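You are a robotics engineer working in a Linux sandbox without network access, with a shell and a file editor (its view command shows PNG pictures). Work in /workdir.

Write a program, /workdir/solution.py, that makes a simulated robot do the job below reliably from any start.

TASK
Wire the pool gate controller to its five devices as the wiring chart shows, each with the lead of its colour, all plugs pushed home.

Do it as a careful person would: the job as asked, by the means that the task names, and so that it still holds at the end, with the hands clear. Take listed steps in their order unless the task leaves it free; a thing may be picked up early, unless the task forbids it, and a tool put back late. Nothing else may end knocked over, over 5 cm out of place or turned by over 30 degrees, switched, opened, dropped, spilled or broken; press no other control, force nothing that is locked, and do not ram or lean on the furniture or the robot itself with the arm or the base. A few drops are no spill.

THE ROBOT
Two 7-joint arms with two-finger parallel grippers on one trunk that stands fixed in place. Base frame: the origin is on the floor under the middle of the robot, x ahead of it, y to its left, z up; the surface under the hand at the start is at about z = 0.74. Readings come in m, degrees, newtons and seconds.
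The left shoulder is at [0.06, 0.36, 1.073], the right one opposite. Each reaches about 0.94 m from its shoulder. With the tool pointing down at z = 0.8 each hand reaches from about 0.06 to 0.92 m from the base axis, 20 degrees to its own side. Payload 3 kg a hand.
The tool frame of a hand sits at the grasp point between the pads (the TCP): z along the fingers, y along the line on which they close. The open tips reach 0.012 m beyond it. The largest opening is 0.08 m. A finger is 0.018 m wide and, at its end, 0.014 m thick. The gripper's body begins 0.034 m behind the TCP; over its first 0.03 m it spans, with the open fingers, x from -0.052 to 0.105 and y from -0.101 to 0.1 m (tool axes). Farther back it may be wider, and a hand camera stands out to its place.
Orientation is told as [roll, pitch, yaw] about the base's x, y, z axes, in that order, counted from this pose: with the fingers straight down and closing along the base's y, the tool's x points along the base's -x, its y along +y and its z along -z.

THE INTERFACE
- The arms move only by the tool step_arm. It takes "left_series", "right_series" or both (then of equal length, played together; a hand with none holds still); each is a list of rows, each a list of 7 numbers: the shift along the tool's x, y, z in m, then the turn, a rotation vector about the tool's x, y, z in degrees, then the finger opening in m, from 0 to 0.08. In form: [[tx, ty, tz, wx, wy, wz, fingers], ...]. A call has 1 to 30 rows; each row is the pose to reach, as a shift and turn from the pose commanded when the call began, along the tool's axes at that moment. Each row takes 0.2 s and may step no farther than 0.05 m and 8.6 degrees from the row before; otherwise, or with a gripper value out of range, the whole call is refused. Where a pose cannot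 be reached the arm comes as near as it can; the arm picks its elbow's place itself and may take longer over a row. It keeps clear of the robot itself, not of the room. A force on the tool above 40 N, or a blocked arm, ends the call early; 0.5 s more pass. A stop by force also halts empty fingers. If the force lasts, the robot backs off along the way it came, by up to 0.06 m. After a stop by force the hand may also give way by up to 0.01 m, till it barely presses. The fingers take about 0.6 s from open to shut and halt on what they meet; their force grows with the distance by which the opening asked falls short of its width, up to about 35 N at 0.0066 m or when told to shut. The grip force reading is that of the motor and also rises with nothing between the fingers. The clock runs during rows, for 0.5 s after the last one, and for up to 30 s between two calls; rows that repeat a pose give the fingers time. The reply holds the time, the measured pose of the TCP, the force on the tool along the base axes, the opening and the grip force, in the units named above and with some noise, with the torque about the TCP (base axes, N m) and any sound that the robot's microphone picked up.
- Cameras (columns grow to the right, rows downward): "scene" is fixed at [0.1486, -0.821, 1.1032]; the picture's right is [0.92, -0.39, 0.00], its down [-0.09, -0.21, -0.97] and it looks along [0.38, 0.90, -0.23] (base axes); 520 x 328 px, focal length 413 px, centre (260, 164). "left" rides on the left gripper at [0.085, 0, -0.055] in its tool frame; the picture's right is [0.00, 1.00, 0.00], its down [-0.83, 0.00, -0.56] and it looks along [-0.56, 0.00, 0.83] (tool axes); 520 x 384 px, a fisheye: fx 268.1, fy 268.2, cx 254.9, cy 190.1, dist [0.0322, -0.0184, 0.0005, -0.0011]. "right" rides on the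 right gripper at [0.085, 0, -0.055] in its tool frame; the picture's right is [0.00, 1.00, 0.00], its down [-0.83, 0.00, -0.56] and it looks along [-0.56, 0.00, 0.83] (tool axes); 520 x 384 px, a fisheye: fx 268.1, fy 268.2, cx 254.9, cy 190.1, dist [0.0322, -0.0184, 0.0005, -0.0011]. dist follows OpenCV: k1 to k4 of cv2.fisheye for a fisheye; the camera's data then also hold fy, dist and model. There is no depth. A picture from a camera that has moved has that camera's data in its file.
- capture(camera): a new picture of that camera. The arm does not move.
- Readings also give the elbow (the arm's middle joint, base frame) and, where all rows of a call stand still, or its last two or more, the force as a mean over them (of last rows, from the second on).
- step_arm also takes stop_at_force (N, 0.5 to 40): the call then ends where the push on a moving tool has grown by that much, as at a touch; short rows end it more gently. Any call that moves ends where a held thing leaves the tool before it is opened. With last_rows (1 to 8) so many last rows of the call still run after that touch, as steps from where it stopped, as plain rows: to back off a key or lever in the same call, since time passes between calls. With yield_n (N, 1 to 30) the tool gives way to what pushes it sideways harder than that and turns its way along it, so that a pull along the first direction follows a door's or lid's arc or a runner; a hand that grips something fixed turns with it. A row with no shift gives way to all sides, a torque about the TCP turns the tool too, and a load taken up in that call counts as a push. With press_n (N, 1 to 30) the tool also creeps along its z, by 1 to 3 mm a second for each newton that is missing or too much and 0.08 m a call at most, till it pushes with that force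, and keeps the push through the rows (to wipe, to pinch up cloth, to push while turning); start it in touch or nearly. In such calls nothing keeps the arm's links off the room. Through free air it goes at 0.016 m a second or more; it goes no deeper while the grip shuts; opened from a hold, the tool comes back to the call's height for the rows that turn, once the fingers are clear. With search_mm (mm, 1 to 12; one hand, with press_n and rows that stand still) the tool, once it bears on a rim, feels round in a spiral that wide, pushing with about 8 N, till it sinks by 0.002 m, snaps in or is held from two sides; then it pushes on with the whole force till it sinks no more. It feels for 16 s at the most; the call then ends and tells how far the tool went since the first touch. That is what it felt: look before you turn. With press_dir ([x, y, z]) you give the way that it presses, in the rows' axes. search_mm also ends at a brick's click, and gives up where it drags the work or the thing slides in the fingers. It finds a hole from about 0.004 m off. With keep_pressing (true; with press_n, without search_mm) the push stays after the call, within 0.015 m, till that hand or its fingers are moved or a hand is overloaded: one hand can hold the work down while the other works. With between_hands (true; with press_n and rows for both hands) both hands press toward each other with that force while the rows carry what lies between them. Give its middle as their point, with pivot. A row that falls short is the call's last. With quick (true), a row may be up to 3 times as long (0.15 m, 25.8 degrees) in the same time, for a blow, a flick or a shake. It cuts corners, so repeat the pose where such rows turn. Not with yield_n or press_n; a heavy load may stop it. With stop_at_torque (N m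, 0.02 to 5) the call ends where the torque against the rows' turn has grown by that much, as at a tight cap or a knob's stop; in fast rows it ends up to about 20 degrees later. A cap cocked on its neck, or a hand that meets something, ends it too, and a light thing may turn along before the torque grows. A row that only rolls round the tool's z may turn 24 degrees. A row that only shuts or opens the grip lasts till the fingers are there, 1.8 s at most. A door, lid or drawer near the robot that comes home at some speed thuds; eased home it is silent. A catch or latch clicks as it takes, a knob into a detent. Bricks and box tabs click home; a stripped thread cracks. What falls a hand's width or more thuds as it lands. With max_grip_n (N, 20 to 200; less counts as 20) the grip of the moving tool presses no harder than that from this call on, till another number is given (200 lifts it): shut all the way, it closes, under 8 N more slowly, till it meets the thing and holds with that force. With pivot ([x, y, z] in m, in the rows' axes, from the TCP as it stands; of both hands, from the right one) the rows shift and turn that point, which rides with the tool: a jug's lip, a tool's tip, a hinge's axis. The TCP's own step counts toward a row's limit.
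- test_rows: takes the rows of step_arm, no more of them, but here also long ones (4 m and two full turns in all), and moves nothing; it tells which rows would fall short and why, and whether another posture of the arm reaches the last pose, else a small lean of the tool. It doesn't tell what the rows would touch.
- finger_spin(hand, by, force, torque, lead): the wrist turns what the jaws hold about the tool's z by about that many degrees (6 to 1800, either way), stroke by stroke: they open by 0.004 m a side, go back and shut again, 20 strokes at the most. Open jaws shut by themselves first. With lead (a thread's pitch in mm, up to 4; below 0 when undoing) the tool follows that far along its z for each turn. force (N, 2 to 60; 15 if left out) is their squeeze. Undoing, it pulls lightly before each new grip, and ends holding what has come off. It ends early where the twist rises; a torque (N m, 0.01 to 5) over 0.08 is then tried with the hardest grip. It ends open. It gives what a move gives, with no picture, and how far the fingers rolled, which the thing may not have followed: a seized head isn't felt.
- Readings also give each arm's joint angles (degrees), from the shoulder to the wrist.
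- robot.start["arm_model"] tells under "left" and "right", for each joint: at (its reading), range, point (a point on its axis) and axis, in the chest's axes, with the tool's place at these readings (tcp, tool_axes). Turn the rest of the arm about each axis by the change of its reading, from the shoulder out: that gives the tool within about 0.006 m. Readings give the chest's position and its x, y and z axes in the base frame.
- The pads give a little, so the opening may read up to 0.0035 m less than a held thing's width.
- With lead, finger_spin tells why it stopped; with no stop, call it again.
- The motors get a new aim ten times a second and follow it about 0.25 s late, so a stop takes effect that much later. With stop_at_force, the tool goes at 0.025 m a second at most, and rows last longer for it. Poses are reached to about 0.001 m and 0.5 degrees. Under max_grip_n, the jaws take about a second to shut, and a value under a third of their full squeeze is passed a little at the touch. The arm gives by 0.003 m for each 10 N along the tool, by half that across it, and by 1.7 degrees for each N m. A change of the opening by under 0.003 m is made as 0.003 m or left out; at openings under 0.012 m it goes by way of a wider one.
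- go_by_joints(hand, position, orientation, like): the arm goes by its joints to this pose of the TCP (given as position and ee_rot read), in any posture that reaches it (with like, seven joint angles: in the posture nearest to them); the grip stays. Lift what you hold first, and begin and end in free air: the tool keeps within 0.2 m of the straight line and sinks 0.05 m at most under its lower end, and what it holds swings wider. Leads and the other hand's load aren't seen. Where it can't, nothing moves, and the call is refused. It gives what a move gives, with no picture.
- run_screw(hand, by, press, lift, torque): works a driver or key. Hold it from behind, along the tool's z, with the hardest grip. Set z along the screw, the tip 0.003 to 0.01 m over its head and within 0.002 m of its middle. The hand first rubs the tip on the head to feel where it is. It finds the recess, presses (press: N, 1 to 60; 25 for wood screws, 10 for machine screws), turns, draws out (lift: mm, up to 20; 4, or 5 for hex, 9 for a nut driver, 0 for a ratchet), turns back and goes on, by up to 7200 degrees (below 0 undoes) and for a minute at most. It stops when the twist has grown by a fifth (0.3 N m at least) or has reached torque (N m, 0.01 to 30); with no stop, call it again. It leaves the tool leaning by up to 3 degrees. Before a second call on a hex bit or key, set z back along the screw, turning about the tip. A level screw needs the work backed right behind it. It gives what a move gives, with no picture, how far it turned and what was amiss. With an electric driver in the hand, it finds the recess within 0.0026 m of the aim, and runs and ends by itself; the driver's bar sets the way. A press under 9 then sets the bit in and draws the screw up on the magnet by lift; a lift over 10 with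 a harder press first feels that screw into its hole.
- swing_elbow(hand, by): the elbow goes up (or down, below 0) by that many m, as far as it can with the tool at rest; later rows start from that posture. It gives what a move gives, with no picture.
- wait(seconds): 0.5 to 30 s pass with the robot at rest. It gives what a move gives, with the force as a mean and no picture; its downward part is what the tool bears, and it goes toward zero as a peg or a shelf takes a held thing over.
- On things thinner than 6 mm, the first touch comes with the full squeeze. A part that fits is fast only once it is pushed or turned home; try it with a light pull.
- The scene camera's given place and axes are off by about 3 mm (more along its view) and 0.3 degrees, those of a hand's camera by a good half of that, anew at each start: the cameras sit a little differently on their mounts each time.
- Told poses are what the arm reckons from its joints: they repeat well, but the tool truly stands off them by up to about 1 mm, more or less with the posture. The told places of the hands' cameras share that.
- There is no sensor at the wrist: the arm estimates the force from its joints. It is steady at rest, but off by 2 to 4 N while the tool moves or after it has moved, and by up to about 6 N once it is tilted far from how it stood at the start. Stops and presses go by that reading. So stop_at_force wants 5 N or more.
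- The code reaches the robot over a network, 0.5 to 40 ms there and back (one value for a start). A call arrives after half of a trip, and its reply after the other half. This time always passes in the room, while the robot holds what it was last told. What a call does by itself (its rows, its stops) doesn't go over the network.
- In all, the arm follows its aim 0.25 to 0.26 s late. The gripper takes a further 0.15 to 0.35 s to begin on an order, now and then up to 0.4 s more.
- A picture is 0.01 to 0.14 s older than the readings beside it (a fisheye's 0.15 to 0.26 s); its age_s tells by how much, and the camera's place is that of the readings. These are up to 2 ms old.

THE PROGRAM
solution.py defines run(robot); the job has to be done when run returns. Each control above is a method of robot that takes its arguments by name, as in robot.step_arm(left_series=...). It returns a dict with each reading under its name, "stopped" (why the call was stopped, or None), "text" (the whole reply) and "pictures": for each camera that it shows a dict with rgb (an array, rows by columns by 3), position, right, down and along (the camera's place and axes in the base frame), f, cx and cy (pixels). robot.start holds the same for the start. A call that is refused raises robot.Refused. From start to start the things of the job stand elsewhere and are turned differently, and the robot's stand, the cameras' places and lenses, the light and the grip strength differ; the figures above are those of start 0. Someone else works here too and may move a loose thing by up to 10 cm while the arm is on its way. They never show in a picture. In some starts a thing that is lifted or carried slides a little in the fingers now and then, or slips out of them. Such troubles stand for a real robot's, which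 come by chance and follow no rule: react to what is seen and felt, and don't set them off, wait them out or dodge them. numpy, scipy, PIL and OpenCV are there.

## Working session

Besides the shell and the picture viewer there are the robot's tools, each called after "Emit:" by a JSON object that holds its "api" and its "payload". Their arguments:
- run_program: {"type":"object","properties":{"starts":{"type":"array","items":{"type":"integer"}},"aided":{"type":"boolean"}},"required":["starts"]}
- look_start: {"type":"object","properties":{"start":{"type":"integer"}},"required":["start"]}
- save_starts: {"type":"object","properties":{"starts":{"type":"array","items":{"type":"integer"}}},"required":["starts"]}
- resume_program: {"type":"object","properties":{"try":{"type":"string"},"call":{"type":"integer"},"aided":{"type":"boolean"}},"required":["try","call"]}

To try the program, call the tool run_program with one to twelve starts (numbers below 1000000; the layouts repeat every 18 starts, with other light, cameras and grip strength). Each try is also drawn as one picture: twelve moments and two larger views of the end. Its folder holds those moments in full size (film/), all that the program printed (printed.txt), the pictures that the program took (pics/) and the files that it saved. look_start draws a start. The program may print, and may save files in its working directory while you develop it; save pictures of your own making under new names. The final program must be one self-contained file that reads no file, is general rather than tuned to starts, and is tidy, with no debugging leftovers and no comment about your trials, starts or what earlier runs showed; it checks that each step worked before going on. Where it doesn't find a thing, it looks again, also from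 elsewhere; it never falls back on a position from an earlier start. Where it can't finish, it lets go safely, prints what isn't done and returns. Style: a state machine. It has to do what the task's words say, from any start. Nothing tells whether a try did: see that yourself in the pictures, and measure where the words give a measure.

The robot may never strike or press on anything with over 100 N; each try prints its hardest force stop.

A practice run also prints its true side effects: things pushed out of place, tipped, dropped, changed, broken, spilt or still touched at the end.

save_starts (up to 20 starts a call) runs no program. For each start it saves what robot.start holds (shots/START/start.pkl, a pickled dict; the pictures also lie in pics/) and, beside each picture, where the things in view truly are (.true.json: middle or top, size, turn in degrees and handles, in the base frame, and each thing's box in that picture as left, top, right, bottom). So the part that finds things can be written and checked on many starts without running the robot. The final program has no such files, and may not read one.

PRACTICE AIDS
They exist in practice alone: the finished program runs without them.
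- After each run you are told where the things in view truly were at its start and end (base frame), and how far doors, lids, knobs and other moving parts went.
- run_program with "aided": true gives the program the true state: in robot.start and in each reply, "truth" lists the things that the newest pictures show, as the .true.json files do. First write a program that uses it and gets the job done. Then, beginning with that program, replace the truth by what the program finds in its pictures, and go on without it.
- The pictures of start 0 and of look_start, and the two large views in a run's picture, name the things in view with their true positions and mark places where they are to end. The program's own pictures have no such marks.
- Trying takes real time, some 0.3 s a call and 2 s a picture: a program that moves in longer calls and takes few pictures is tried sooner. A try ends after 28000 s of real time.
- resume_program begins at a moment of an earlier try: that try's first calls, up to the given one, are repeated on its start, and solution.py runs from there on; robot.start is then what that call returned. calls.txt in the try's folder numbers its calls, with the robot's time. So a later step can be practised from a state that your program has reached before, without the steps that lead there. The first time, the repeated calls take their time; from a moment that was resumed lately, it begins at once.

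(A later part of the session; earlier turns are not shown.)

```bash
cd /workdir; cat src/f_job.py
```

```text
# ----------------------------------------------------------------- the job

AHEAD = np.array([1.0, 0.0, 0.0])
PARK = 0.35
FREE_HEIGHT = 0.19
HOVER = 0.07
CARRY_HEIGHT = 0.095
GAPS = {"left": 0.152, "right": -0.152}
RAKE_LEAN = 42.0
MOST_ACTIONS = 70


def require(done, what):
    if not done:
        raise Trouble(what)


def tip_length(colour):
    return TIPS[CHART[colour][2]][2]


def seated_plug(name, out=0.0):
    """The plug as it stands in a socket, or `out` short of home."""
    return Plug(SOCKETS[name][1], socket_place(name) - (BODY_HALF[0] + out) * AHEAD, np.eye(3))


def working_place(plug, rise=0.009):
    return plug.points([-GRIP_BACK, 0.0, rise])


class Job:
    """The state machine.  Each state does one step, checks it and returns the next state."""

    def __init__(self, robot):
        self.robot = robot
        self.arms = {hand: Arm(robot, hand) for hand in HANDS}
        self.arm = self.arms["left"]
        self.seated, self.tries, self.failed = set(), collections.Counter(), []
        self.servers, self.pictures, self.scene = {}, [], None
        self.hold, self.purpose, self.socket, self.held = None, None, None, None
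        self.actions, self.pushes, self.inspected = 0, 0, False

    def run(self):
        state = self.locate
        while state:
            try:
                state = self.step(state)
            except (Trouble, self.robot.Refused) as trouble:
                print(f"{state.__name__}: {trouble}")
                state = self.finish if state == self.recover or not self.servers else self.recover

    def step(self, state):
        return state()

    # -- looking

    def locate(self):
        """Find the panel, then measure it and the cameras' mounts from close by."""
        for x, y, lean in ((0.42, 0.26, 8), (0.38, 0.18, 14), (0.42, 0.34, 2)):
            for arm in self.arms.values():
                arm.glide((np.array([x, y * arm.side, 1.07]), camera_behind(lean, 0)))
            panel, score = find_panel([arm.look() for arm in self.arms.values()])
            if score > 0.4:
                break
        require(score > 0.4, "the pictures do not show the panel")
        for arm in self.arms.values():
            arm.settle(arm.mount, panel)
            arm.swing(*outlook(PARK * arm.side))
        views = []
        for further in (0.0, 0.03):
            for arm in self.arms.values():
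                for eye, facing in (([-0.19, 0.05, 0.22], camera_behind(0, 0)),
                                    ([-0.14, 0.17, 0.25], camera_ahead(34, 70 * arm.side)),
                                    ([-0.19, 0.30, 0.22], camera_behind(0, 0))):
                    arm.swing(*camera_at((np.array(eye) + [0.0, further, 0.0]) * [1, arm.side, 1], facing))
                    views.append(arm.look())
                arm.swing(*outlook(PARK * arm.side))
            panel, mounts, sightings = calibrate(views, panel, 0.0003)
            if sightings >= 14:
                break
        require(sightings >= 8, "the pictures do not show the sockets")
        for arm in self.arms.values():
            arm.settle(mounts[arm.hand], panel)
        for name in SOCKETS:
            self.servers[name] = [arm for arm in self.arms.values() if all(
                arm.reaches(working_place(seated_plug(name, out)), WORK_FACING) for out in (-0.01, 0.06))]
        return self.survey

    def survey(self):
        """Look over the table; where a plug is not seen, look again from lower down."""
        if any("pop" in arm.heard for arm in self.arms.values()) or len(self.seated) == len(SOCKETS):
            return self.inspect
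        other = self.arms["right" if self.arm.hand == "left" else "left"]
        self.pictures = (self.look_from(other, [PARK]) + self.look_from(self.arm, [0.0, PARK]))
        self.scene = Scene(self.pictures, self.seated)
        if self.scene.missing:
            for arm in self.arms.values():
                self.pictures += self.look_from(arm, [0.12, 0.26, 0.48], 0.22)
            self.scene = Scene(self.pictures, self.seated)
        return self.choose

    def look_from(self, arm, places, height=0.27):
        pictures = []
        self.rise(arm)
        for y in places:
            arm.swing(*outlook(y * arm.side, height))
            pictures.append(Picture(arm.look()))
        if places[-1] != PARK:
            arm.swing(*outlook(PARK * arm.side))
        return pictures

    def gap_at(self, name, picture):
        """How far a picture shows the plug in a socket to be from home; None if it shows none."""
        plug, support = fit_plug([picture], seated_plug(name, 0.002), np.array([5, 1, 0.5, 1, 1, 2]),
                                 (0.008, 0.003, 0.001))
        return -plug.points(BODY_HALF * AHEAD)[0] if support > 0.35 else None

    def look_at_socket(self, name):
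        """Look down on a socket and return its plug's gap."""
        self.arm = able_arm(self.servers[name], working_place(seated_plug(name)), WORK_FACING) or self.servers[name][0]
        for aside in (0.0, 0.02, -0.02):
            self.approach(working_place(seated_plug(name, 0.035)) + [0.0, aside, 0.045], WORK_FACING, 0.05, True)
            gap = self.gap_at(name, Picture(self.arm.look()))
            if gap is not None:
                return gap
        return None

    def inspect(self):
        """See that every plug which was pushed home still is."""
        for arm in self.arms.values():
            arm.heard.clear()
        for name in sorted(self.seated, key=lambda name: -SOCKETS[name][0]):
            gap = self.look_at_socket(name)
            if gap is None or gap > 0.0015:
                self.seated.remove(name)
                self.socket = name
                return self.survey if gap is None else self.reseat
        return self.finish if len(self.seated) == len(SOCKETS) else self.survey

    # -- choosing

    def choose(self):
        """First bring out the plugs that lie too near the panel, then plug in the easiest."""
        self.actions += 1
        scene, options = self.scene, []
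        stuck = [plug for plug in scene.plugs if not is_free(plug, scene.relief, self.servers[plug.socket])]
        for plug in scene.plugs:
            wait = 0.0 if plug in stuck or not stuck else 4.0
            hold = None if plug in stuck else self.best_hold(scene, plug, "plug in", self.arms.values())
            if hold:
                options.append((hold.cost + scene.burden(plug) + self.order_cost(plug, stuck) + wait, "plug in", hold))
            if not wait and (plug in stuck or not is_free(plug, Relief(SOCKETS), self.servers[plug.socket])
                             or not hold or hold.cost + scene.burden(plug) > 1.0):
                hold = self.best_hold(scene, plug, "move", self.arms.values())
                if hold:
                    options.append((hold.cost + (0.0 if stuck else 1.5) + 2 * (plug.place[0] + 0.25), "move", hold))
        options = [(cost + 0.6 * self.tries[purpose, hold.plug.socket], purpose, hold) for cost, purpose, hold in options]
        for hand, y in GAPS.items():
            if any(plug.place[1] * y > 0 for plug in stuck) and all(
                    abs(SOCKETS[name][0] - y) > 0.115 for name in self.seated):
                in_mouth = any(np.linalg.norm(plug.place - [-0.01, y, 0.0]) < 0.04 for plug in scene.plugs)
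                options.append((2.4 + 0.8 * self.tries["rake", hand] + 1.5 * in_mouth, "rake", hand))
        if not options or self.actions > MOST_ACTIONS:
            return self.finish
        _, self.purpose, choice = min(options, key=lambda option: option[0])
        if self.purpose == "rake":
            self.arm = self.arms[choice]
            return self.rake
        self.hold, self.arm, self.socket = choice, choice.arm, choice.plug.socket
        self.tries[self.purpose, self.socket] += 1
        return self.take

    def order_cost(self, plug, stuck):
        """Device ends and flat tips go first, unless they would bar the way to another plug."""
        after = Relief(self.seated | {plug.socket})
        barred = any(not is_free(other, after, self.servers[other.socket]) for other in self.scene.plugs
                     if other is not plug and other not in stuck)
        early = plug.socket in PORTS and CHART[plug.colour][1] not in self.seated
        return 3.0 * barred + 0.8 * early + 0.1 * (CHART[plug.colour][2] != "flat")

    def best_hold(self, scene, plug, purpose, arms, near=None):
        def failed_before(hold):
            return sum(np.linalg.norm(hold.place - place) < 0.012 and abs(wrap(hold.yaw - yaw)) < 12
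                       for place, yaw in self.failed)

        if purpose == "plug in":
            holds, arms = working_holds(plug), [arm for arm in arms if arm in self.servers[self.socket_of(plug, near)]]
        else:
            holds = moving_holds(plug)
        if near:
            holds = [hold for hold in holds
                     if np.linalg.norm(hold.place - near.place) < 0.04 and abs(wrap(hold.yaw - near.yaw)) < 45]
        return scene.best_hold(holds, arms, failed_before)

    def socket_of(self, plug, near):
        return near.plug.socket if near else plug.socket

    # -- moving about

    def rise(self, arm):
        """Bring a hand up over the housings and away from the board."""
        if arm.place[2] < FREE_HEIGHT - 0.06:
            top = np.r_[min(arm.place[0], -0.09), arm.place[1], FREE_HEIGHT]
            arm.glide((np.r_[arm.place[:2], max(arm.place[2], 0.09)], arm.facing), (top, arm.facing), opening=0.06)

    def make_room(self, *poses):
        """Park the other hand clear of the poses that this one is to take."""
        other = self.arms["right" if self.arm.hand == "left" else "left"]
        furthest = max(other.side * (place - back * facing[:, 2])[1] for place, facing in poses for back in (0.0, 0.25))
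        place, facing = outlook(other.side * max(PARK, furthest + 0.28))
        if other.side * (place - other.place)[1] > 0.01 or other.place[2] < place[2] - 0.02:
            self.rise(other)
            other.swing(place, facing)

    def approach(self, place, facing, opening, directly=False):
        """Come to a pose from above; `directly` allows a level move from a like pose."""
        arm = self.arm
        self.make_room((place, facing))
        if not (directly and np.linalg.norm(turn_between(arm.facing, facing)) < 5 and abs(arm.place[2] - place[2]) < 0.01):
            self.rise(arm)
            require(arm.swing(np.r_[min(place[0], -0.09), place[1], FREE_HEIGHT], facing), "no way over the place")
        require(arm.glide((place, facing), opening=opening), "no way down to the place")

    # -- freeing plugs

    def rake(self):
        """Reach behind the leads in a gap between the housings and draw them out."""
        arm, facing = self.arm, camera_ahead(RAKE_LEAN, 0)
        depth = min(0.085 + 0.035 * self.tries["rake", arm.hand], 0.19)
        self.tries["rake", arm.hand] += 1
        inside = np.array([-0.001, GAPS[arm.hand], tcp_height(RAKE_LEAN, 0.001)])
        mouth = inside + 0.003 * UP
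        self.approach(mouth - 0.1 * facing[:, 2], facing, 0.0)
        require(arm.glide((mouth - 0.025 * facing[:, 2], facing), hold=2), "no way into the gap")
        arm.glide((mouth, facing), (inside, facing), stride=0.005, stop_at_force=8)
        arm.glide((np.r_[-0.02, inside[1], arm.place[2]], facing), (inside - depth * AHEAD, facing), stride=0.015)
        arm.shift([0.004, 0.0, 0.03])
        return self.survey

    def take(self):
        """Look at the plug from above, then close the jaws on it or on its cable."""
        arm, planned = self.arm, self.hold
        self.failed.append((planned.place, planned.yaw))
        self.make_room((planned.place, planned.facing), (socket_place(self.socket), WORK_FACING))
        self.approach(planned.place + HOVER * UP, planned.facing, 0.06)
        close = Picture(arm.look())
        self.scene = Scene([close] + self.pictures, self.seated)
        same = [plug for plug in self.scene.plugs if plug.colour == planned.plug.colour
                and np.linalg.norm(plug.place - planned.plug.place) < 0.012]
        require(same, "the plug is not where it was")
        plug = same[0]
        if planned.reach < SHORT_REACH:
            fitted, support = fit_plug([close], plug, np.array([3, 3, 0.3, 0.5, 0.5, 6]))
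            require(support > 0.3, "the plug is not where it was")
            plug.place, plug.axes, plug.yaw = fitted.place, fitted.axes, fitted.yaw
        self.failed.pop()
        hold = self.best_hold(self.scene, plug, self.purpose, [arm], planned)
        self.failed.append((hold.place, hold.yaw) if hold else (planned.place, planned.yaw))
        require(hold, "no hold on the plug")
        self.hold = hold
        require(arm.glide((hold.place + HOVER * UP, hold.facing), (hold.place + 0.02 * UP, hold.facing),
                          opening=hold.opening, hold=2), "no way down to the plug")
        arm.glide((hold.place, hold.facing), stride=0.005, stop_at_force=9)
        require(arm.place[2] < hold.place[2] + 0.004, "a finger came down on something")
        width = arm.grip(0.0)
        require(width > (0.008 if hold.on_body else 0.001), "the jaws closed on nothing")
        self.failed.pop()
        if self.purpose == "plug in" and abs(width - 0.0142) < 0.0015:
            return self.carry
        require(arm.shift(LAY_RISE * UP, stride=0.015), "the lead did not come up")
        return self.lay if hold.reach < SHORT_REACH else self.draw

    def draw(self):
        """Pull a cable, held far from its plug, away from the panel."""
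        arm, hold = self.arm, self.hold
        away = hold.place - hold.plug.place
        direction = 0.6 * away * [1, 1, 0] / np.linalg.norm(away) - AHEAD
        ends = [arm.place + length * direction / np.linalg.norm(direction) for length in np.arange(0.16, -0.001, -0.01)]
        end = next((end for end in ends if end[0] > -0.215 and self.scene.slack_to(hold.plug, end, hold.reach) > 0),
                   arm.place)
        self.make_room((end, arm.facing))
        arm.glide((end, arm.facing), stride=0.02)
        return self.put_down

    def lay(self):
        """Bring the held plug to a free spot on the table."""
        arm = self.arm
        route = self.scene.lay_route(self.hold, (arm.place, arm.facing), self.servers[self.socket])
        require(route, "no free spot for the plug")
        self.make_room(*route)
        require(arm.glide(*route[:-1], stride=0.025), "the lead did not come along")
        return self.put_down

    def put_down(self):
        arm = self.arm
        arm.glide((np.r_[arm.place[:2], self.hold.place[2] + 0.002], arm.facing), stride=0.005, stop_at_force=8)
        arm.grip(0.026 if self.hold.on_body else 0.016)
        arm.shift(0.05 * UP, stride=0.02)
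        return self.survey

    # -- plugging in

    def carry(self):
        """Lift the plug, turn it to the panel and bring it before its socket."""
        arm, hold = self.arm, self.hold
        lying = Plug(hold.plug.colour, np.r_[(hold.place + GRIP_BACK * heading(hold.yaw))[:2], BODY_HALF[2]],
                     turn("z", hold.yaw))
        self.held = Plug(lying.colour, (lying.place - hold.place) @ hold.facing, hold.facing.T @ lying.axes)
        before = working_place(seated_plug(self.socket, tip_length(lying.colour) + 0.04))
        lifted = np.r_[hold.place[:2], CARRY_HEIGHT]
        turned = np.array([-0.115, lifted[1] + np.clip(before[1] - lifted[1], -0.08, 0.08), CARRY_HEIGHT])
        require(arm.glide((lifted, hold.facing), stride=0.02), "the plug did not come up")
        require(arm.glide((np.r_[min(lifted[0], -0.115), lifted[1:]], hold.facing), (turned, WORK_FACING),
                          (np.r_[before[:2], CARRY_HEIGHT], WORK_FACING), stride=0.03), "the plug did not come along")
        self.pushes = 0
        return self.aim

    def tool_pose(self, out):
        """Pose of the hand that has the held plug's body `out` from the face, in line with its socket."""
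        facing = self.held.axes.T
        return seated_plug(self.socket, out).place - facing @ self.held.place, facing

    def aim(self):
        """See how the plug sits in the jaws."""
        arm, colour = self.arm, self.held.colour
        require(arm.glide(self.tool_pose(tip_length(colour) + 0.02), stride=0.02), "no way to the socket")
        picture = Picture(arm.look())
        require(arm.read("grip_width") > 0.008, "the plug has slipped out")
        guess = Plug(colour, arm.place + arm.facing @ self.held.place, arm.facing @ self.held.axes)
        plug, support = fit_plug([picture], guess, np.array([4, 0.4, 1.5, 0.5, 3, 1.5]), (0.006, 0.003, 0.001))
        if support < 0.35 or np.linalg.norm(turn_between(plug.axes, arm.facing @ WORK_FACING.T)) > 10:
            return self.withdraw
        self.held = Plug(colour, (plug.place - arm.place) @ arm.facing, arm.facing.T @ plug.axes)
        if CHART[colour][2] == "flat" and not tip_is_level(picture, plug):
            return self.roll
        return self.push

    def push(self):
        """Feel for the socket and press until the plug snaps home."""
        arm, length = self.arm, tip_length(self.held.colour)
        self.pushes += 1
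        arm.heard.discard("snap")
        arm.glide(self.tool_pose(length + 0.012), self.tool_pose(length + 0.003), stride=0.005, stop_at_force=10)
        arm.press(AHEAD, 20, search_mm=6)
        if "snap" not in arm.heard and self.tool_pose(0.004)[0][0] < arm.place[0]:
            arm.press(AHEAD, 28)
        if "snap" in arm.heard or self.tool_pose(0.001)[0][0] < arm.place[0]:
            return self.release
        arm.shift(-0.025 * AHEAD, stride=0.005)
        if arm.read("grip_width") < 0.008:
            return self.release
        return self.aim if self.pushes < 2 else self.withdraw

    def release(self):
        """Let go, and see that the plug stays home."""
        arm = self.arm
        arm.grip(0.026)
        arm.shift([-0.02, 0.0, 0.035], stride=0.02)
        arm.glide((working_place(seated_plug(self.socket, 0.035)) + 0.045 * UP, WORK_FACING))
        gap = self.look_at_socket(self.socket)
        if gap is None:
            return self.survey
        if gap > 0.0015 or "snap" not in arm.heard and not self.tries["reseat", self.socket]:
            return self.reseat
        self.seated.add(self.socket)
        return self.survey

    def reseat(self):
        """Take a plug that stands in its socket and press it again."""
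        arm, name = self.arm, self.socket
        self.tries["reseat", name] += 1
        self.actions += 1
        gap = self.look_at_socket(name)
        if gap is None or self.tries["reseat", name] > 4:
            return self.survey
        place = working_place(seated_plug(name, gap))
        arm.glide((place + [-0.015, 0.0, 0.025], WORK_FACING), opening=0.026, hold=2)
        arm.glide((place, WORK_FACING), stride=0.005, stop_at_force=9)
        arm.grip(0.0)
        arm.heard.discard("snap")
        arm.press(AHEAD, 26)
        return self.release

    def withdraw(self):
        """Back away from the socket, to lay the plug down and take it afresh."""
        arm = self.arm
        arm.glide((np.r_[-0.08, arm.place[1:]], arm.facing), (np.r_[-0.115, arm.place[1], CARRY_HEIGHT], WORK_FACING))
        return self.lay

    def roll(self):
        """Tip a flat plug that lies on its side over by a quarter turn, low over a free spot."""
        arm = self.arm
        self.withdraw()
        route = self.scene.lay_route(self.hold, (arm.place, arm.facing), self.servers[self.socket])
        require(route, "no free spot for the plug")
        place, facing = route[-1]
        along = facing @ WORK_FACING.T @ AHEAD
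        way = -np.sign(np.cross(along, UP) @ AHEAD or 1.0)
        self.make_room(*route)
        arm.glide(route[0], (place + 0.06 * UP, facing), (place + 0.06 * UP, turn_by(55 * way * along) @ facing))
        arm.grip(0.04)
        arm.shift(0.06 * UP)
        return self.survey

    # -- ending

    def recover(self):
        """Set down whatever is held, let go and start again from a survey."""
        arm = self.arm
        self.actions += 1
        if arm.opening == 0 and arm.read("grip_width") > 0.001 and arm.place[2] > 0.03:
            arm.glide((np.r_[min(arm.place[0], -0.125), arm.place[1:]], arm.facing))
            arm.glide((np.r_[arm.place[:2], 0.024], arm.facing), stride=0.005, stop_at_force=8)
        arm.grip(max(arm.opening, min(0.08, arm.read("grip_width") + 0.012)))
        arm.shift(0.04 * UP)
        return self.survey if self.actions <= MOST_ACTIONS else self.finish

    def finish(self):
        """Take the hands clear and say how far the job got."""
        for arm in self.arms.values() if self.servers else ():
            self.rise(arm)
            arm.swing(*outlook(PARK * arm.side))
        undone = [f"{colour} lead at {name}" for name, (_, colour) in SOCKETS.items() if name not in self.seated]
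        print("Not plugged in: " + ", ".join(undone) if undone else "All ten plugs are home.")


def run(robot):
    Job(robot).run()
```

```bash
cd /workdir; cat src/d_sight.py; cat dev.py dev2.py st.py ld.py ov.py mk.sh
```

```text
# ------------------------------------------------------------ seeing leads

# Hue and usual saturation of each lead, with the table taken as neutral.
TINTS = {"red": (31.0, 1.2), "orange": (49.0, 0.95), "yellow": (76.0, 0.75),
         "green": (165.0, 0.55), "blue": (-117.0, 0.75)}
TABLE_EDGE = -0.27
BODY_HALF = np.array([0.0135, 0.0075, 0.0075])
BOOT_END = -0.023
CABLE_RADIUS = 0.0022


def corners(low, high):
    return np.array(list(itertools.product(*zip(low, high))))


BODY_POINTS = np.vstack([corners(-half, half) for half in BODY_HALF - 0.002 * (1 - np.eye(3))])
BOOT_POINTS = np.vstack([corners([x, -r, -r], [x, r, r]) for x, r in ((-0.012, 0.0045), (BOOT_END - 0.004, 0.003))])


def tip_points(colour):
    width, height, length = TIPS[CHART[colour][2]]
    return corners([BODY_HALF[0], -width / 2, -height / 2], [BODY_HALF[0] + length, width / 2, height / 2])


class Picture:
    """A view with the leads' colours picked out."""

    def __init__(self, view):
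        self.view, self.free = view, view.free()
        ground = view.on_level(None, 0.0)
        table = self.free & (ground[..., 0] < 0) & (ground[..., 0] > TABLE_EDGE) & (np.abs(ground[..., 1]) < 0.55)
        white = np.median(view.rgb[table if table.sum() > 3000 else self.free], axis=0)
        red, green, blue = np.moveaxis((view.rgb / np.maximum(white, 1)).astype(np.float32), -1, 0)
        self.tint = np.dstack([red - green, (red + green) / 2 - blue])
        smooth = cv2.GaussianBlur(np.dstack([self.tint, (red + green + blue) / 3]), (0, 0), 0.6)
        hue = np.degrees(np.arctan2(smooth[..., 1], smooth[..., 0]))
        saturation = np.hypot(smooth[..., 0], smooth[..., 1]) / (smooth[..., 2] + 0.05)
        off = np.array([np.abs(wrap(hue - own)) for own, _ in TINTS.values()])
        self.cover = {colour: ((off.argmin(0) == k) & (off[k] < 25)) * np.clip(saturation / usual * 3 - 0.6, 0, 1)
                      for k, (colour, (_, usual)) in enumerate(TINTS.items())}

    def strength(self, colour):
        """How much of a colour each pixel holds; it mixes linearly at edges."""
        return self.tint @ heading(TINTS[colour][0])[:2].astype(np.float32)


def read_pixels(image, pixels):
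    return ndimage.map_coordinates(image, np.moveaxis(pixels, -1, 0)[::-1], output=float, order=1)


class Plug:
    """A plug's place (the middle of its body) and axes (x towards the tip)."""

    def __init__(self, colour, place, axes):
        self.colour, self.place, self.axes = colour, np.array(place, float), axes
        self.yaw = np.degrees(np.arctan2(axes[1, 0], axes[0, 0]))
        self.cable, self.socket = None, None

    def points(self, own):
        return np.asarray(own) @ self.axes.T + self.place

    def changed(self, change):
        """The plug shifted (in mm) and turned, both in its own axes."""
        return Plug(self.colour, self.points(change[:3] / 1000), self.axes @ turn_by(change[3:]))


def outline_edges(picture, plug, reach):
    """Where a picture shows the edge of a plug's body near its expected outline.

    Returns points of the body, their outward normals and the pixels found
    for them, and the number of points that were looked for.
    """
    view = picture.view
    pixels = view.project(plug.points(BODY_POINTS))
    ring = cv2.convexHull(pixels.astype(np.float32), returnPoints=False)[:, 0]
    own, normals = [], []
    for a, b in zip(ring, np.roll(ring, -1)):
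        edge = pixels[b] - pixels[a]
        count = int(np.linalg.norm(edge) / 1.5)
        own += [BODY_POINTS[a] + (BODY_POINTS[b] - BODY_POINTS[a]) * (k + 0.5) / count for k in range(count)]
        normals += [np.array([edge[1], -edge[0]]) / max(np.linalg.norm(edge), 1e-9)] * count
    own, normals = np.reshape(own, (-1, 3)), np.reshape(normals, (-1, 2))
    at = view.project(plug.points(own))
    wanted = read_pixels(picture.free, at) > 0.5
    for part in (BOOT_POINTS, tip_points(plug.colour)):
        shape = cv2.convexHull(view.project(plug.points(part)).astype(np.float32))
        wanted &= np.array([cv2.pointPolygonTest(shape, tuple(p), True) < -1 for p in at], bool)
    own, normals, at = own[wanted], normals[wanted], at[wanted]

    span = max(reach * view.focal[0] / np.linalg.norm(plug.place - view.place), 1.5) + 2
    steps = np.arange(-span, span + 0.01, 0.5)
    lines = at[:, None] + steps[:, None] * normals[:, None]
    level, cover = read_pixels(picture.strength(plug.colour), lines), read_pixels(picture.cover[plug.colour], lines)
    each = np.arange(len(at))
    best = np.argmax((level[:, :-8] - level[:, 8:]) * (cover[:, :-8] > 0.5) * (cover[:, 8:] < 0.5)
                     + 0.5 * (level[:, 3:-5] - level[:, 5:-3]), axis=1)
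    window = level[each[:, None], best[:, None] + np.arange(9)]
    fall = window[:, 0] - window[:, -1]
    inside = np.clip((window - window[:, -1:]) / np.maximum(fall, 1e-6)[:, None], 0, 1).sum(1)
    offset = steps[best] + 0.5 * (inside - 0.5)
    found = (cover[each, best] > 0.5) & (cover[each, best + 8] < 0.5) & (fall > 0.04)
    return own[found], normals[found], (at + offset[:, None] * normals)[found], len(at)


def fit_plug(pictures, guess, spread, reaches=(0.005, 0.002, 0.001)):
    """Fit a plug's outline to pictures, keeping within about `spread` of the guess.

    Returns the plug and the share of its outline that the pictures bear out.
    """
    def misses(change):
        plug = guess.changed(change * spread)
        return np.concatenate([((picture.view.project(plug.points(own)) - found) * normals).sum(1)
                               for picture, (own, normals, found, _) in zip(pictures, edges)])

    change = np.zeros(6)
    for reach in reaches:
        edges = [outline_edges(picture, guess.changed(change * spread), reach) for picture in pictures]
        change = least_squares(lambda c: np.r_[misses(c) / 0.8, c], change, loss="soft_l1", f_scale=0.8, max_nfev=8).x
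    return guess.changed(change * spread), (np.abs(misses(change)) < 1).sum() / max(sum(e[3] for e in edges), 20)


class Plan:
    """The leads as seen from above, put together from several pictures."""

    PITCH = 0.002
    X, Y = np.arange(TABLE_EDGE, 0.06, PITCH), np.arange(-0.66, 0.66, PITCH)

    def __init__(self, pictures, seated):
        self.pictures, self.boxes = pictures, fixed_boxes(seated)
        self.cables, self.bodies = self._layer(CABLE_RADIUS), self._layer(BODY_HALF[2])

    def _layer(self, z):
        grid = grid_of(self.X, self.Y, z)
        open_table = np.min([box_distance(grid, *box) for box in self.boxes], axis=0) > 0.001
        sums, total = dict.fromkeys(TINTS, 0.0), 1e-9
        for picture in self.pictures:
            view = picture.view
            sight = grid - view.place
            weight = (view.sample(picture.free, grid) > 0.99) * open_table / (sight ** 2).sum(-1) ** 3
            for box in self.boxes:
                behind = grid[..., 0] > box[0][0] - 0.01
                weight[behind] *= ray_box(view.place, sight[behind], *box) > 1
            total = total + weight
            for colour in TINTS:
                sums[colour] = sums[colour] + weight * view.sample(picture.cover[colour], grid)
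        self.seen = total > 1
        return {colour: (sums[colour] / total).astype(np.float32) for colour in TINTS}

    def read(self, layer, points):
        cells = (np.asarray(points)[..., :2] - [self.X[0], self.Y[0]]) / self.PITCH
        return read_pixels(layer, cells[..., ::-1])

    def witnesses(self, place, count=2):
        """The nearest pictures that show a place."""
        showing = [picture for picture in self.pictures if read_pixels(
            picture.free, picture.view.project(place + corners(-BODY_HALF, BODY_HALF))).mean() > 0.7]
        return sorted(showing, key=lambda picture: np.linalg.norm(picture.view.place - place))[:count]

    def find_plugs(self, colour):
        """Plugs of a colour that lie on the table, the surest first."""
        left, grid, found = self.bodies[colour].copy(), grid_of(self.X, self.Y, BODY_HALF[2]), []
        for _ in range(4):
            thick = cv2.GaussianBlur(left, (0, 0), 0.005 / self.PITCH)
            if thick.max() < 0.55:
                break
            plug = self._lay_plug(colour, grid[np.unravel_index(np.argmax(thick), thick.shape)])
            pictures = self.witnesses(plug.place)
            if pictures:
                plug, support = fit_plug(pictures, plug, np.array([4, 4, 0.3, 0.5, 0.5, 8]))
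                if support > 0.4:
                    found.append((support, plug))
            left[box_distance((grid - plug.place) @ plug.axes, [BOOT_END, 0, 0], BODY_HALF * [1, 0, 0]) < 0.015] = 0
        return [plug for _, plug in sorted(found, key=lambda pair: -pair[0])]

    def _lay_plug(self, colour, near):
        """The best way to lay a plug's shape over a thick patch of its colour."""
        body = grid_of(np.linspace(-0.011, 0.011, 7), [-0.005, 0.0, 0.005], 0.0).reshape(-1, 3)
        boot = grid_of(np.linspace(-0.03, -0.016, 5), 0.0, 0.0)
        beside = grid_of(np.linspace(-0.011, 0.011, 7), [-0.013, 0.013], 0.0).reshape(-1, 3)
        ahead = grid_of([0.019, 0.023, 0.028], [-0.003, 0.003], 0.0).reshape(-1, 3)
        yaws = np.arange(-180, 180, 6)
        places = near + grid_of(np.arange(-4, 5) * 0.002, np.arange(-4, 5) * 0.002, 0.0).reshape(-1, 3)
        score = sum(weight * self.read(self.bodies[colour], places[:, None, None]
                                       + part @ turn("z", yaws[:, None]).swapaxes(1, 2)).mean(-1)
                    for weight, part in ((1.5, body), (0.6, boot), (-0.6, beside), (-0.6, ahead)))
        k, j = np.unravel_index(np.argmax(score), score.shape)
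        return Plug(colour, places[k], turn("z", yaws[j]))

    def trace_cable(self, plug, length=0.3, step=0.006):
        """Points along a plug's cable, as far as it can be followed on the table."""
        layer = cv2.GaussianBlur(self.cables[plug.colour], (0, 0), 0.8)
        bends = np.arange(-30, 31, 10)
        ways = [(0.0, plug.yaw + 180, [plug.points([BOOT_END, 0, 0]) * [1, 1, 0] + CABLE_RADIUS * UP])]
        for _ in range(int(length / step)):
            options = [(score - (bend / 40) ** 2, yaw + bend, way + [way[-1] + step * heading(yaw + bend)])
                       for score, yaw, way in ways for bend in bends]
            gains = self.read(layer, [way[-1] for _, _, way in options])
            ways = sorted(((s + g, yaw, way) for (s, yaw, way), g in zip(options, gains)), key=lambda w: -w[0])[:25]
        way = np.array(ways[0][2])
        lost = ndimage.maximum_filter1d(self.read(layer, way), 9, origin=-4) < 0.25
        return way[:max(np.argmax(lost), 1)] if lost.any() else way


# Rows of points along the edges between the body's facets that show from above.
FACET_EDGES = np.array([np.linspace([x, side * y, z], [x + 10, side * y, z], 7) for side in (1, -1)
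                        for y, z in ((5.25, 7.5), (7.5, 5.25)) for x in (-10.5, 0.5)]
                       + [np.linspace([x, -4.5, z], [x, 4.5, z], 7)
                          for x, z in ((11.25, 7.5), (13.5, 5.25))]) / 1000


def fit_facets(picture, guess, spread):
    """Fit a plug that is seen from close above by the edges of its facets.

    `spread` tells how far it may be from the guess, as in Plug.changed.
    Returns None if the picture shows no such plug.
    """
    view, steps, each = picture.view, np.arange(-300, 301) / 10, np.arange(len(FACET_EDGES))
    image = cv2.GaussianBlur(view.rgb.astype(np.float32), (0, 0), 0.6) / max(view.rgb.mean(), 1)

    def middles(change):
        return view.project(guess.changed(change * spread).points(FACET_EDGES)).mean(1)

    change = np.zeros(6)
    for reach in (2.5, 0.6, 0.0):
        pixels = view.project(guess.changed(change * spread).points(FACET_EDGES))
        normals = (pixels[:, -1] - pixels[:, 0])[:, ::-1] * [1, -1]
        normals /= np.linalg.norm(normals, axis=1, keepdims=True)
        lines = (pixels[:, None] + steps[:, None, None] * normals[:, None, None]).astype(np.float32)
        profiles = np.array([cv2.remap(image, line, None, cv2.INTER_CUBIC).mean(1) for line in lines])
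        strength = np.linalg.norm(np.roll(profiles, 5, 1) - np.roll(profiles, -5, 1), axis=-1)
        slopes = np.array([((middles(change + step) - middles(change)) * normals).sum(1) for step in np.eye(6)])
        counts = [41, 21, 7, 1, 5, 3]
        trials = reach * np.array(list(itertools.product(*(np.linspace(-1, 1, n) * (n > 1) for n in counts))))
        cells = np.clip(np.round((trials @ slopes - steps[0]) * 10).astype(int), 20, len(steps) - 21)
        best = np.argmax(np.sqrt(strength[each, cells] + 0.01).sum(1) - 0.02 * ((change + trials) ** 2).sum(1))
        near = np.argmax(strength[each[:, None], cells[best][:, None] + np.arange(-12, 13)], axis=1)
        peaks = cells[best] + near - 12
        weights = np.clip(strength[each, peaks] / 0.1, 0, 1) * (near % 24 > 0)
        found = pixels.mean(1) + steps[peaks, None] * normals
        change = least_squares(lambda c: np.r_[((middles(c) - found) * normals).sum(1) * weights / 0.25, c],
                               change + trials[best], loss="soft_l1").x
    plug = guess.changed(change * spread)
    top = plug.points(grid_of(np.linspace(-0.011, 0.011, 9), np.linspace(-0.005, 0.005, 5), BODY_HALF[2]))
    return plug if view.sample(picture.cover[plug.colour], top).mean() > 0.5 and weights.mean() > 0.4 else None


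def tip_is_level(picture, plug):
    """Whether a flat tip shows its wide side to a camera above it."""
    width, height, length = TIPS["flat"]
    across = np.arange(-45, 46) * 0.0002

    def edge_strength(wide, high):
        face = plug.points(grid_of(BODY_HALF[0] + length * np.linspace(0.25, 0.8, 8), across, high / 2))
        slope = np.abs(np.gradient(picture.view.sample(picture.view.grey(), face).mean(0)))
        shifts = np.arange(-3, 4) * 0.0002
        return np.sqrt(np.interp(shifts - wide / 2, across, slope) * np.interp(shifts + wide / 2, across, slope)).max()

    return edge_strength(width, height) > 0.7 * edge_strength(height, width)


# ---- development harness
import pickle, time as _time
class Spy:
    def __init__(s, robot):
        s.r = robot; s.start = robot.start; s.Refused = robot.Refused; s.n = 0; s.log = open('log.txt', 'w'); s.tag = ''; s.last = {k: v for k, v in s.start.items() if k != 'pictures'}
    def cal(s, h):
        a = s.__dict__.get('arms', {}).get(h)
        return dict(cal=(a.mount, (*a.frame.origin, a.frame.yaw))) if a else {}
    def __getattr__(s, name):
        f = getattr(s.r, name)
        def g(**kw):
            t = _time.time()
            try: r = f(**kw)
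            except s.Refused as e:
                print(s.n, name, 'REFUSED', e, file=s.log, flush=True); raise
            s.n += 1
            h = kw.get('hand') or kw.get('camera') or ('left' if 'left_series' in kw else 'right' if 'right_series' in kw else None)
            if name == 'capture':
                pickle.dump(dict(pic=dict(r['pictures'][h]), hand=h, tag=s.tag, **s.cal(h), read=s.last, truth=r.get('truth')), open(f'{s.n:03d}.pkl', 'wb'))
                print(s.n, name, h, f'{_time.time()-t:.1f}s', file=s.log, flush=True)
            elif h and name != 'test_rows':
                extra = [l for l in r['text'].split('\n') if not l.startswith(('left', 'right', 'clock', 'chest'))]
                print(s.n, f"t={r['clock']:.0f}", name[:4], h, r[h+'_position'], r[h+'_ee_rot'], 'F', r[h+'_force'], 'w', r[h+'_grip_width'], np.round(r[h+'_joint angles']).astype(int).tolist(), r['stopped'] or '', extra or '', f'{_time.time()-t:.1f}s', file=s.log, flush=True)
            if name not in ('capture', 'test_rows'): s.last = {k: v for k, v in r.items() if k != 'pictures'}
            return r
        return g
COL=dict(green=(0,160,0),red=(0,0,255),yellow=(0,220,230),orange=(0,130,255),blue=(255,60,0))
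def draw_plan(pl,plugs,sc=1.5,extra=()):
    im=np.full(pl.seen.shape+(3,),255.); im[~pl.seen]=200
    for c in TINTS: a=pl.cables[c][...,None]; im=im*(1-a)+a*np.array(COL[c])
    im=cv2.resize(im[::-1,::-1].astype(np.uint8),None,fx=sc,fy=sc,interpolation=cv2.INTER_CUBIC)
    px=lambda p:(np.c_[(pl.Y[-1]-p[:,1])/pl.PITCH+.5,(pl.X[-1]-p[:,0])/pl.PITCH+.5]*sc-.5).round().astype(np.int32)
    for p in plugs:
        cv2.polylines(im,[px(p.points(np.array([[.013,.0075,0],[.026,0,0],[.013,-.0075,0],[-.013,-.0075,0],[-.013,.0075,0]])))],True,(0,0,0),1)
        if hasattr(p,'cable'): cv2.polylines(im,[px(p.cable)],False,(0,0,0),1)
    for e in extra: cv2.polylines(im,[px(np.array(e))],False,(255,0,255),1)
    return im
import traceback
def say(*a):
    print(*a, file=SPY.log, flush=True); print(SPY.n,*a, file=STORY, flush=True)
def hs(h): return f"{h.arm.hand[0] if h.arm else '-'} {h.plug.colour}->{h.plug.socket} at{(h.plug.place[:2]*1000).round().astype(int).tolist()} y{h.plug.yaw:.0f} reach{h.reach*1000:.0f} hy{h.yaw} l{h.lean:.0f} g{h.gap*1000:.0f} o{h.opening*1000:.0f} c{h.cost:.1f}"
_fit=fit_plug; LAST={}
def fit_plug(pictures,guess,*a):
    r=_fit(pictures,guess,*a); LAST['fit']=(guess,)+r; return r
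class DevJob(Job):
    k=0
    def step(s,state):
        name=state.__name__; t=_time.process_time()
        try: nxt=state()
        except (Trouble,s.robot.Refused) as e:
            say('!',name,e); raise
        except Exception:
            say(traceback.format_exc()); raise
        if name=='choose':
            what='finish' if nxt==s.finish else 'rake '+s.arm.hand if s.purpose=='rake' else s.purpose+' '+hs(s.hold)
            say(f'#{s.k}',what,'missing' if s.scene.missing else '',*s.scene.missing)
            ex=[] if s.purpose=='rake' or nxt==s.finish else [[s.hold.place-heading(s.hold.yaw+90)*(s.hold.opening/2+.014),s.hold.place+heading(s.hold.yaw+90)*(s.hold.opening/2+.014)]]
            cv2.imwrite(f'plan{s.k:02d}.png',draw_plan(s.scene.plan,s.scene.plugs,1.0,ex)); s.k+=1
        if name=='take': say('  took',hs(s.hold)[-38:],'w',s.arm.read('grip_width'))
        if name=='lay': say('  laid',(s.arm.place[:2]*1000).round(),round(np.degrees(np.arctan2(s.arm.facing[1,2],s.arm.facing[0,2]))))
        if name=='aim':
            g,p,sup=LAST['fit']; say('  aim',((p.place-g.place)*1000).round(1),turn_between(g.axes,p.axes).round(1),round(sup,2),nxt.__name__)
        if name=='push': say('  push',((s.arm.place-s.tool_pose(0)[0])*1000).round(1),s.arm.heard,nxt.__name__)
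        if name in('release','inspect','reseat'): say('  '+name,nxt.__name__,len(s.seated))
        return nxt
    def gap_at(s,name,picture):
        g=Job.gap_at(s,name,picture); say('    gap',name,None if g is None else round(g*1000,1),round(LAST['fit'][2],2)); return g
def run(robot):
    global SPY,STORY
    SPY=Spy(robot); STORY=open('story.txt','w'); j=DevJob(SPY); SPY.arms=j.arms
    j.run(); print('actions',j.actions,'calls',SPY.n,'clock',SPY.last['clock'])
import sys,re
L=open(f'runs/{sys.argv[1]}/story.txt').read().split('\n'); out=[]
for l in L:
    if not l.strip(): continue
    n,_,r=l.partition(' '); r=r.strip()
    if r.startswith('#'):
        r=re.sub(r' (l35|g1|g2|o28|o23|reach8)(?= )','',r).replace('plug in','IN'); out.append(n+r)
    elif not out: out.append(l)
    elif r.startswith('took'): w=float(r.split()[-1])*1000; out[-1]+='' if 13.5<w<15 or 1.5<w<3.5 else f' w{w:.0f}'
    elif r.startswith('gap'): out[-1]+=' g'+r.split()[-2]
    elif r.startswith('release') : out[-1]+=' ='+r.split()[-1]
    elif r.startswith('reseat') : out[-1]+=' R'
    elif r.startswith('aim'): out[-1]+=f' |{n}'+re.sub(r'\s+',' ',r).replace('[ ','[').replace(' push','').replace('aim','')
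    elif r.startswith('push'): out[-1]+=' |'+re.sub(r'\s+',' ',r).replace('[ ','[').replace("{'snap'} release",'S').replace('push ','P')
    else: out[-1]+=f' |{n} '+re.sub(r'\s+',' ',r)
a,b=(int(x) for x in sys.argv[2:4]) if len(sys.argv)>3 else (0,99)
print('\n'.join(x[:230] for x in out[a:b]))
import pickle,glob,json,sys,time,os
from mont import mont
for _f in sorted(glob.glob('/workdir/src/*.py')): exec(compile(open(_f).read(),_f,'exec'))
def load(f):
    d=pickle.load(open(f,'rb')); v=View(d['pic'],d['hand'],d['read'][d['hand']+'_grip_width'],*d.get('cal',(np.zeros(6),None))[:1],Frame(*d['cal'][1]) if 'cal' in d else Frame()); v.d=d; v.name=os.path.basename(f)[:-4]; return v
def views(run): return [load(f) for f in sorted(glob.glob(run+'/[0-9]*.pkl'))]
SURV=['runs/013_start0']+sorted(glob.glob('runs/014_*'),key=lambda s:int(s.split('start')[1]))
def bgr(im): return np.clip(im,0,255).astype(np.uint8)[...,::-1].copy() if im.ndim==3 else cv2.cvtColor(np.clip(im,0,255).astype(np.uint8),cv2.COLOR_GRAY2BGR)
def label(im,t): cv2.putText(im,str(t),(3,14),0,0.5,(0,0,255),1); return im
COL=dict(green=(0,160,0),red=(0,0,255),yellow=(0,220,230),orange=(0,130,255),blue=(255,60,0))
def draw_plan(pl,plugs,sc=1.5,extra=()):
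    im=np.full(pl.seen.shape+(3,),255.); im[~pl.seen]=200
    for c in TINTS: a=pl.cables[c][...,None]; im=im*(1-a)+a*np.array(COL[c])
    im=cv2.resize(im[::-1,::-1].astype(np.uint8),None,fx=sc,fy=sc,interpolation=cv2.INTER_CUBIC)
    px=lambda p:(np.c_[(pl.Y[-1]-p[:,1])/pl.PITCH+.5,(pl.X[-1]-p[:,0])/pl.PITCH+.5]*sc-.5).round().astype(np.int32)
    for p in plugs:
        cv2.polylines(im,[px(p.points(np.array([[.013,.0075,0],[.026,0,0],[.013,-.0075,0],[-.013,-.0075,0],[-.013,.0075,0]])))],True,(0,0,0),1)
        if hasattr(p,'cable'): cv2.polylines(im,[px(p.cable)],False,(0,0,0),1)
    for e in extra: cv2.polylines(im,[px(np.array(e))],False,(255,0,255),1)
    return im
def truth_plugs(V,P):
    T={}
    for v in V:
        for t in v.d.get('truth') or []:
            if 'plug' in t['name']:
                c=t['name'].split()[0]; u=heading(t['yaw']+90); L=TIPS[CHART[c][2]][2]
                T[c,tuple(t['centre'])]=(c,P.from_base(np.array(t['centre'])+(0.012-L)/2*u),wrap(t['yaw']+90),t['tilt'])
    return list(T.values())
from ld import *
def edges(im,v,p,col,sc,o):
    for part in (BODY_POINTS,tip_points(p.colour)):
        h=cv2.convexHull((((v.project(p.points(part))+.5-o)*sc-.5)*8).astype(np.int32)); cv2.polylines(im,[h],True,col,1,cv2.LINE_AA,3)
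def tile(v,p,half=(60,45),sc=3,draw=True):
    c=v.project(p.place).round().astype(int); o=np.clip(c-[half[1],half[0]],0,None)
    im=cv2.resize(bgr(v.rgb[o[1]:o[1]+2*half[0],o[0]:o[0]+2*half[1]]),None,fx=sc,fy=sc,interpolation=cv2.INTER_CUBIC)
    if draw: edges(im,v,p,(255,255,255),sc,o)
    return label(im,v.name)
cat src/[a-f]_*.py dev.py "$@" > solution.py
```

```bash
cd /workdir; ls runs; ls runs/017_start1 | head -20; ls runs/017_start1/film; python st.py 017_start2 0 200 | cut -c1-220
```

```text
002_start0
003_start0
003_start8
004_start26
006_start0
007_start11
008_start11
009_start0
010_start11
011_start0
012_start0
013_start0
014_start1
014_start10
014_start11
014_start12
014_start2
014_start26
014_start3
014_start4
014_start5
014_start6
014_start7
014_start9
015_start0
015_start1
015_start3
016_start2
017_start1
017_start2
017_start4
017_start5
004.pkl
006.pkl
014.pkl
017.pkl
020.pkl
024.pkl
027.pkl
030.pkl
034.pkl
038.pkl
042.pkl
046.pkl
057.pkl
062.pkl
066.pkl
070.pkl
081.pkl
085.pkl
089.pkl
093.pkl
00_0s.png
01_75s.png
02_126s.png
03_254s.png
04_393s.png
05_671s.png
06_826s.png
07_1129s.png
08_1391s.png
09_1903s.png
10_2220s.png
11_2498s.png
43#0 move l red->power supply at[-74, 211] y92 reach59 hy40 c0.7 |52 laid [-145. 122.] 100
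66#1 rake left
85#2 move l blue->card reader at[-30, 318] y65 reach59 hy25 c0.7 |94 laid [-205. 382.] 100
109#3 move l blue->READER at[-55, -104] y-75 reach143 hy-55 o18 c1.7 w1
135#4 rake right
154#5 move r red->POWER at[-52, -373] y-75 reach71 hy-22 l42 c0.8 |164 laid [-210. -382.] -80
179#6 IN r orange->gate strike at[-133, -318] y-91 hy-91 c0.0 |191 [-1.3 -1.3 5.2] [0. -4.7 -0.1] 0.91 |P[-29. -0.9 6.7] set() aim |197 [-0.5 0.3 -0.8] [-0. -14.1 0.8] 1.0 withdraw |199 laid [-184. -112.] -100
213#7 IN l blue->card reader at[-224, 489] y100 hy100 c0.0 |225 [0.7 -0.8 0.2] [-0.1 0.2 0.3] 0.96 |P[-0.3 -0.3 0.7] S g1.3 =1
245#8 IN r blue->READER at[-117, -62] y-81 hy-81 c0.0 |258 [-0.2 -1.3 1.7] [-0.1 0.6 -0.4] 0.9 |P[-0.6 -0.1 0.7] S g1.3 =2
277#9 IN r yellow->network box at[-226, -194] y-97 hy-97 g6 c0.4 |289 [-0.4 -1. 0.3] [0. 0.4 -0.5] 0.95 |P[0. 0. 1.8] S g1.7 =2 g1.6 R g1.6 =2 g1.5 R g1.5 =3
336#10 IN r green->exit button at[-184, -365] y-82 hy-82 c0.0 |348 [-1.4 -1.1 0.5] [-0.1 -0.2 -0.7] 0.83 |P[-1.6 -0.4 0.5] S g1.4 =4
368#11 IN l green->EXIT at[-236, 188] y96 hy96 c0.0 |380 [-0.5 -0.8 0.2] [-0. 0.6 0.1] 0.78 |P[-0.4 0.1 0.8] S g-0.0 =5
399#12 IN r red->POWER at[-222, -417] y-103 hy-103 c0.0 |411 [-0.4 -1.2 -0.1] [0. -0.2 -0.5] 1.0 |P[0.7 -0.3 0.5] S g0.2 =6
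435#13 IN l red->power supply at[-173, 103] y108 hy108 g6 c0.4 |447 [-0.3 -1.3 3.1] [-0.1 -3.8 -0.2] 0.97 |P[0.9 -0.6 -1.6] S g0.4 =7
467#14 move l orange->STRIKE at[-107, 251] y92 hy-88 g6 o22 c0.7 |476 laid [-154. 292.] -80
490#15 IN r orange->gate strike at[-128, 54] y61 hy61 g6 c0.4 |503 [0.5 -0.8 1.5] [0. 0.2 -0.3] 0.97 |P[-0.6 0.4 2.3] S g1.4 =8
523#16 IN l yellow->NETWORK at[-176, 100] y125 hy125 c0.0 |535 [1.7 -1.2 0.4] [-0.1 -0.4 -1.2] 0.95 |P[-0.1 -0.8 0.4] S g1.6 =8 g1.5 R g1.8 =8 g1.5 R g1.5 =9
580#17 IN l orange->STRIKE at[-110, 185] y98 hy90 g6 o32 c0.6 |592 [0.7 -1.2 2.1] [-0.1 0.5 -0.5] 0.66 |P[-0.4 -0.5 0.8] {'snap', 'pop'} release g0.3 =10 gNone gNone gNone |619 inspect survey 9
631#18 IN l red->power supply at[-170, 239] y-144 hy-144 c0.0 |643 [-1.7 -1.2 1.2] [-0. 1.4 -0.4] 0.58 |P[0.1 -0.6 1.3] S g-0.1 =10 g0.0 g2.8 |657 inspect reseat 9 g2.7 R g1.3 =10 g-0.0 g1.0 g0.0 g0.8 g1.6 |685 inspect r
749#19 finish missing yellow
```

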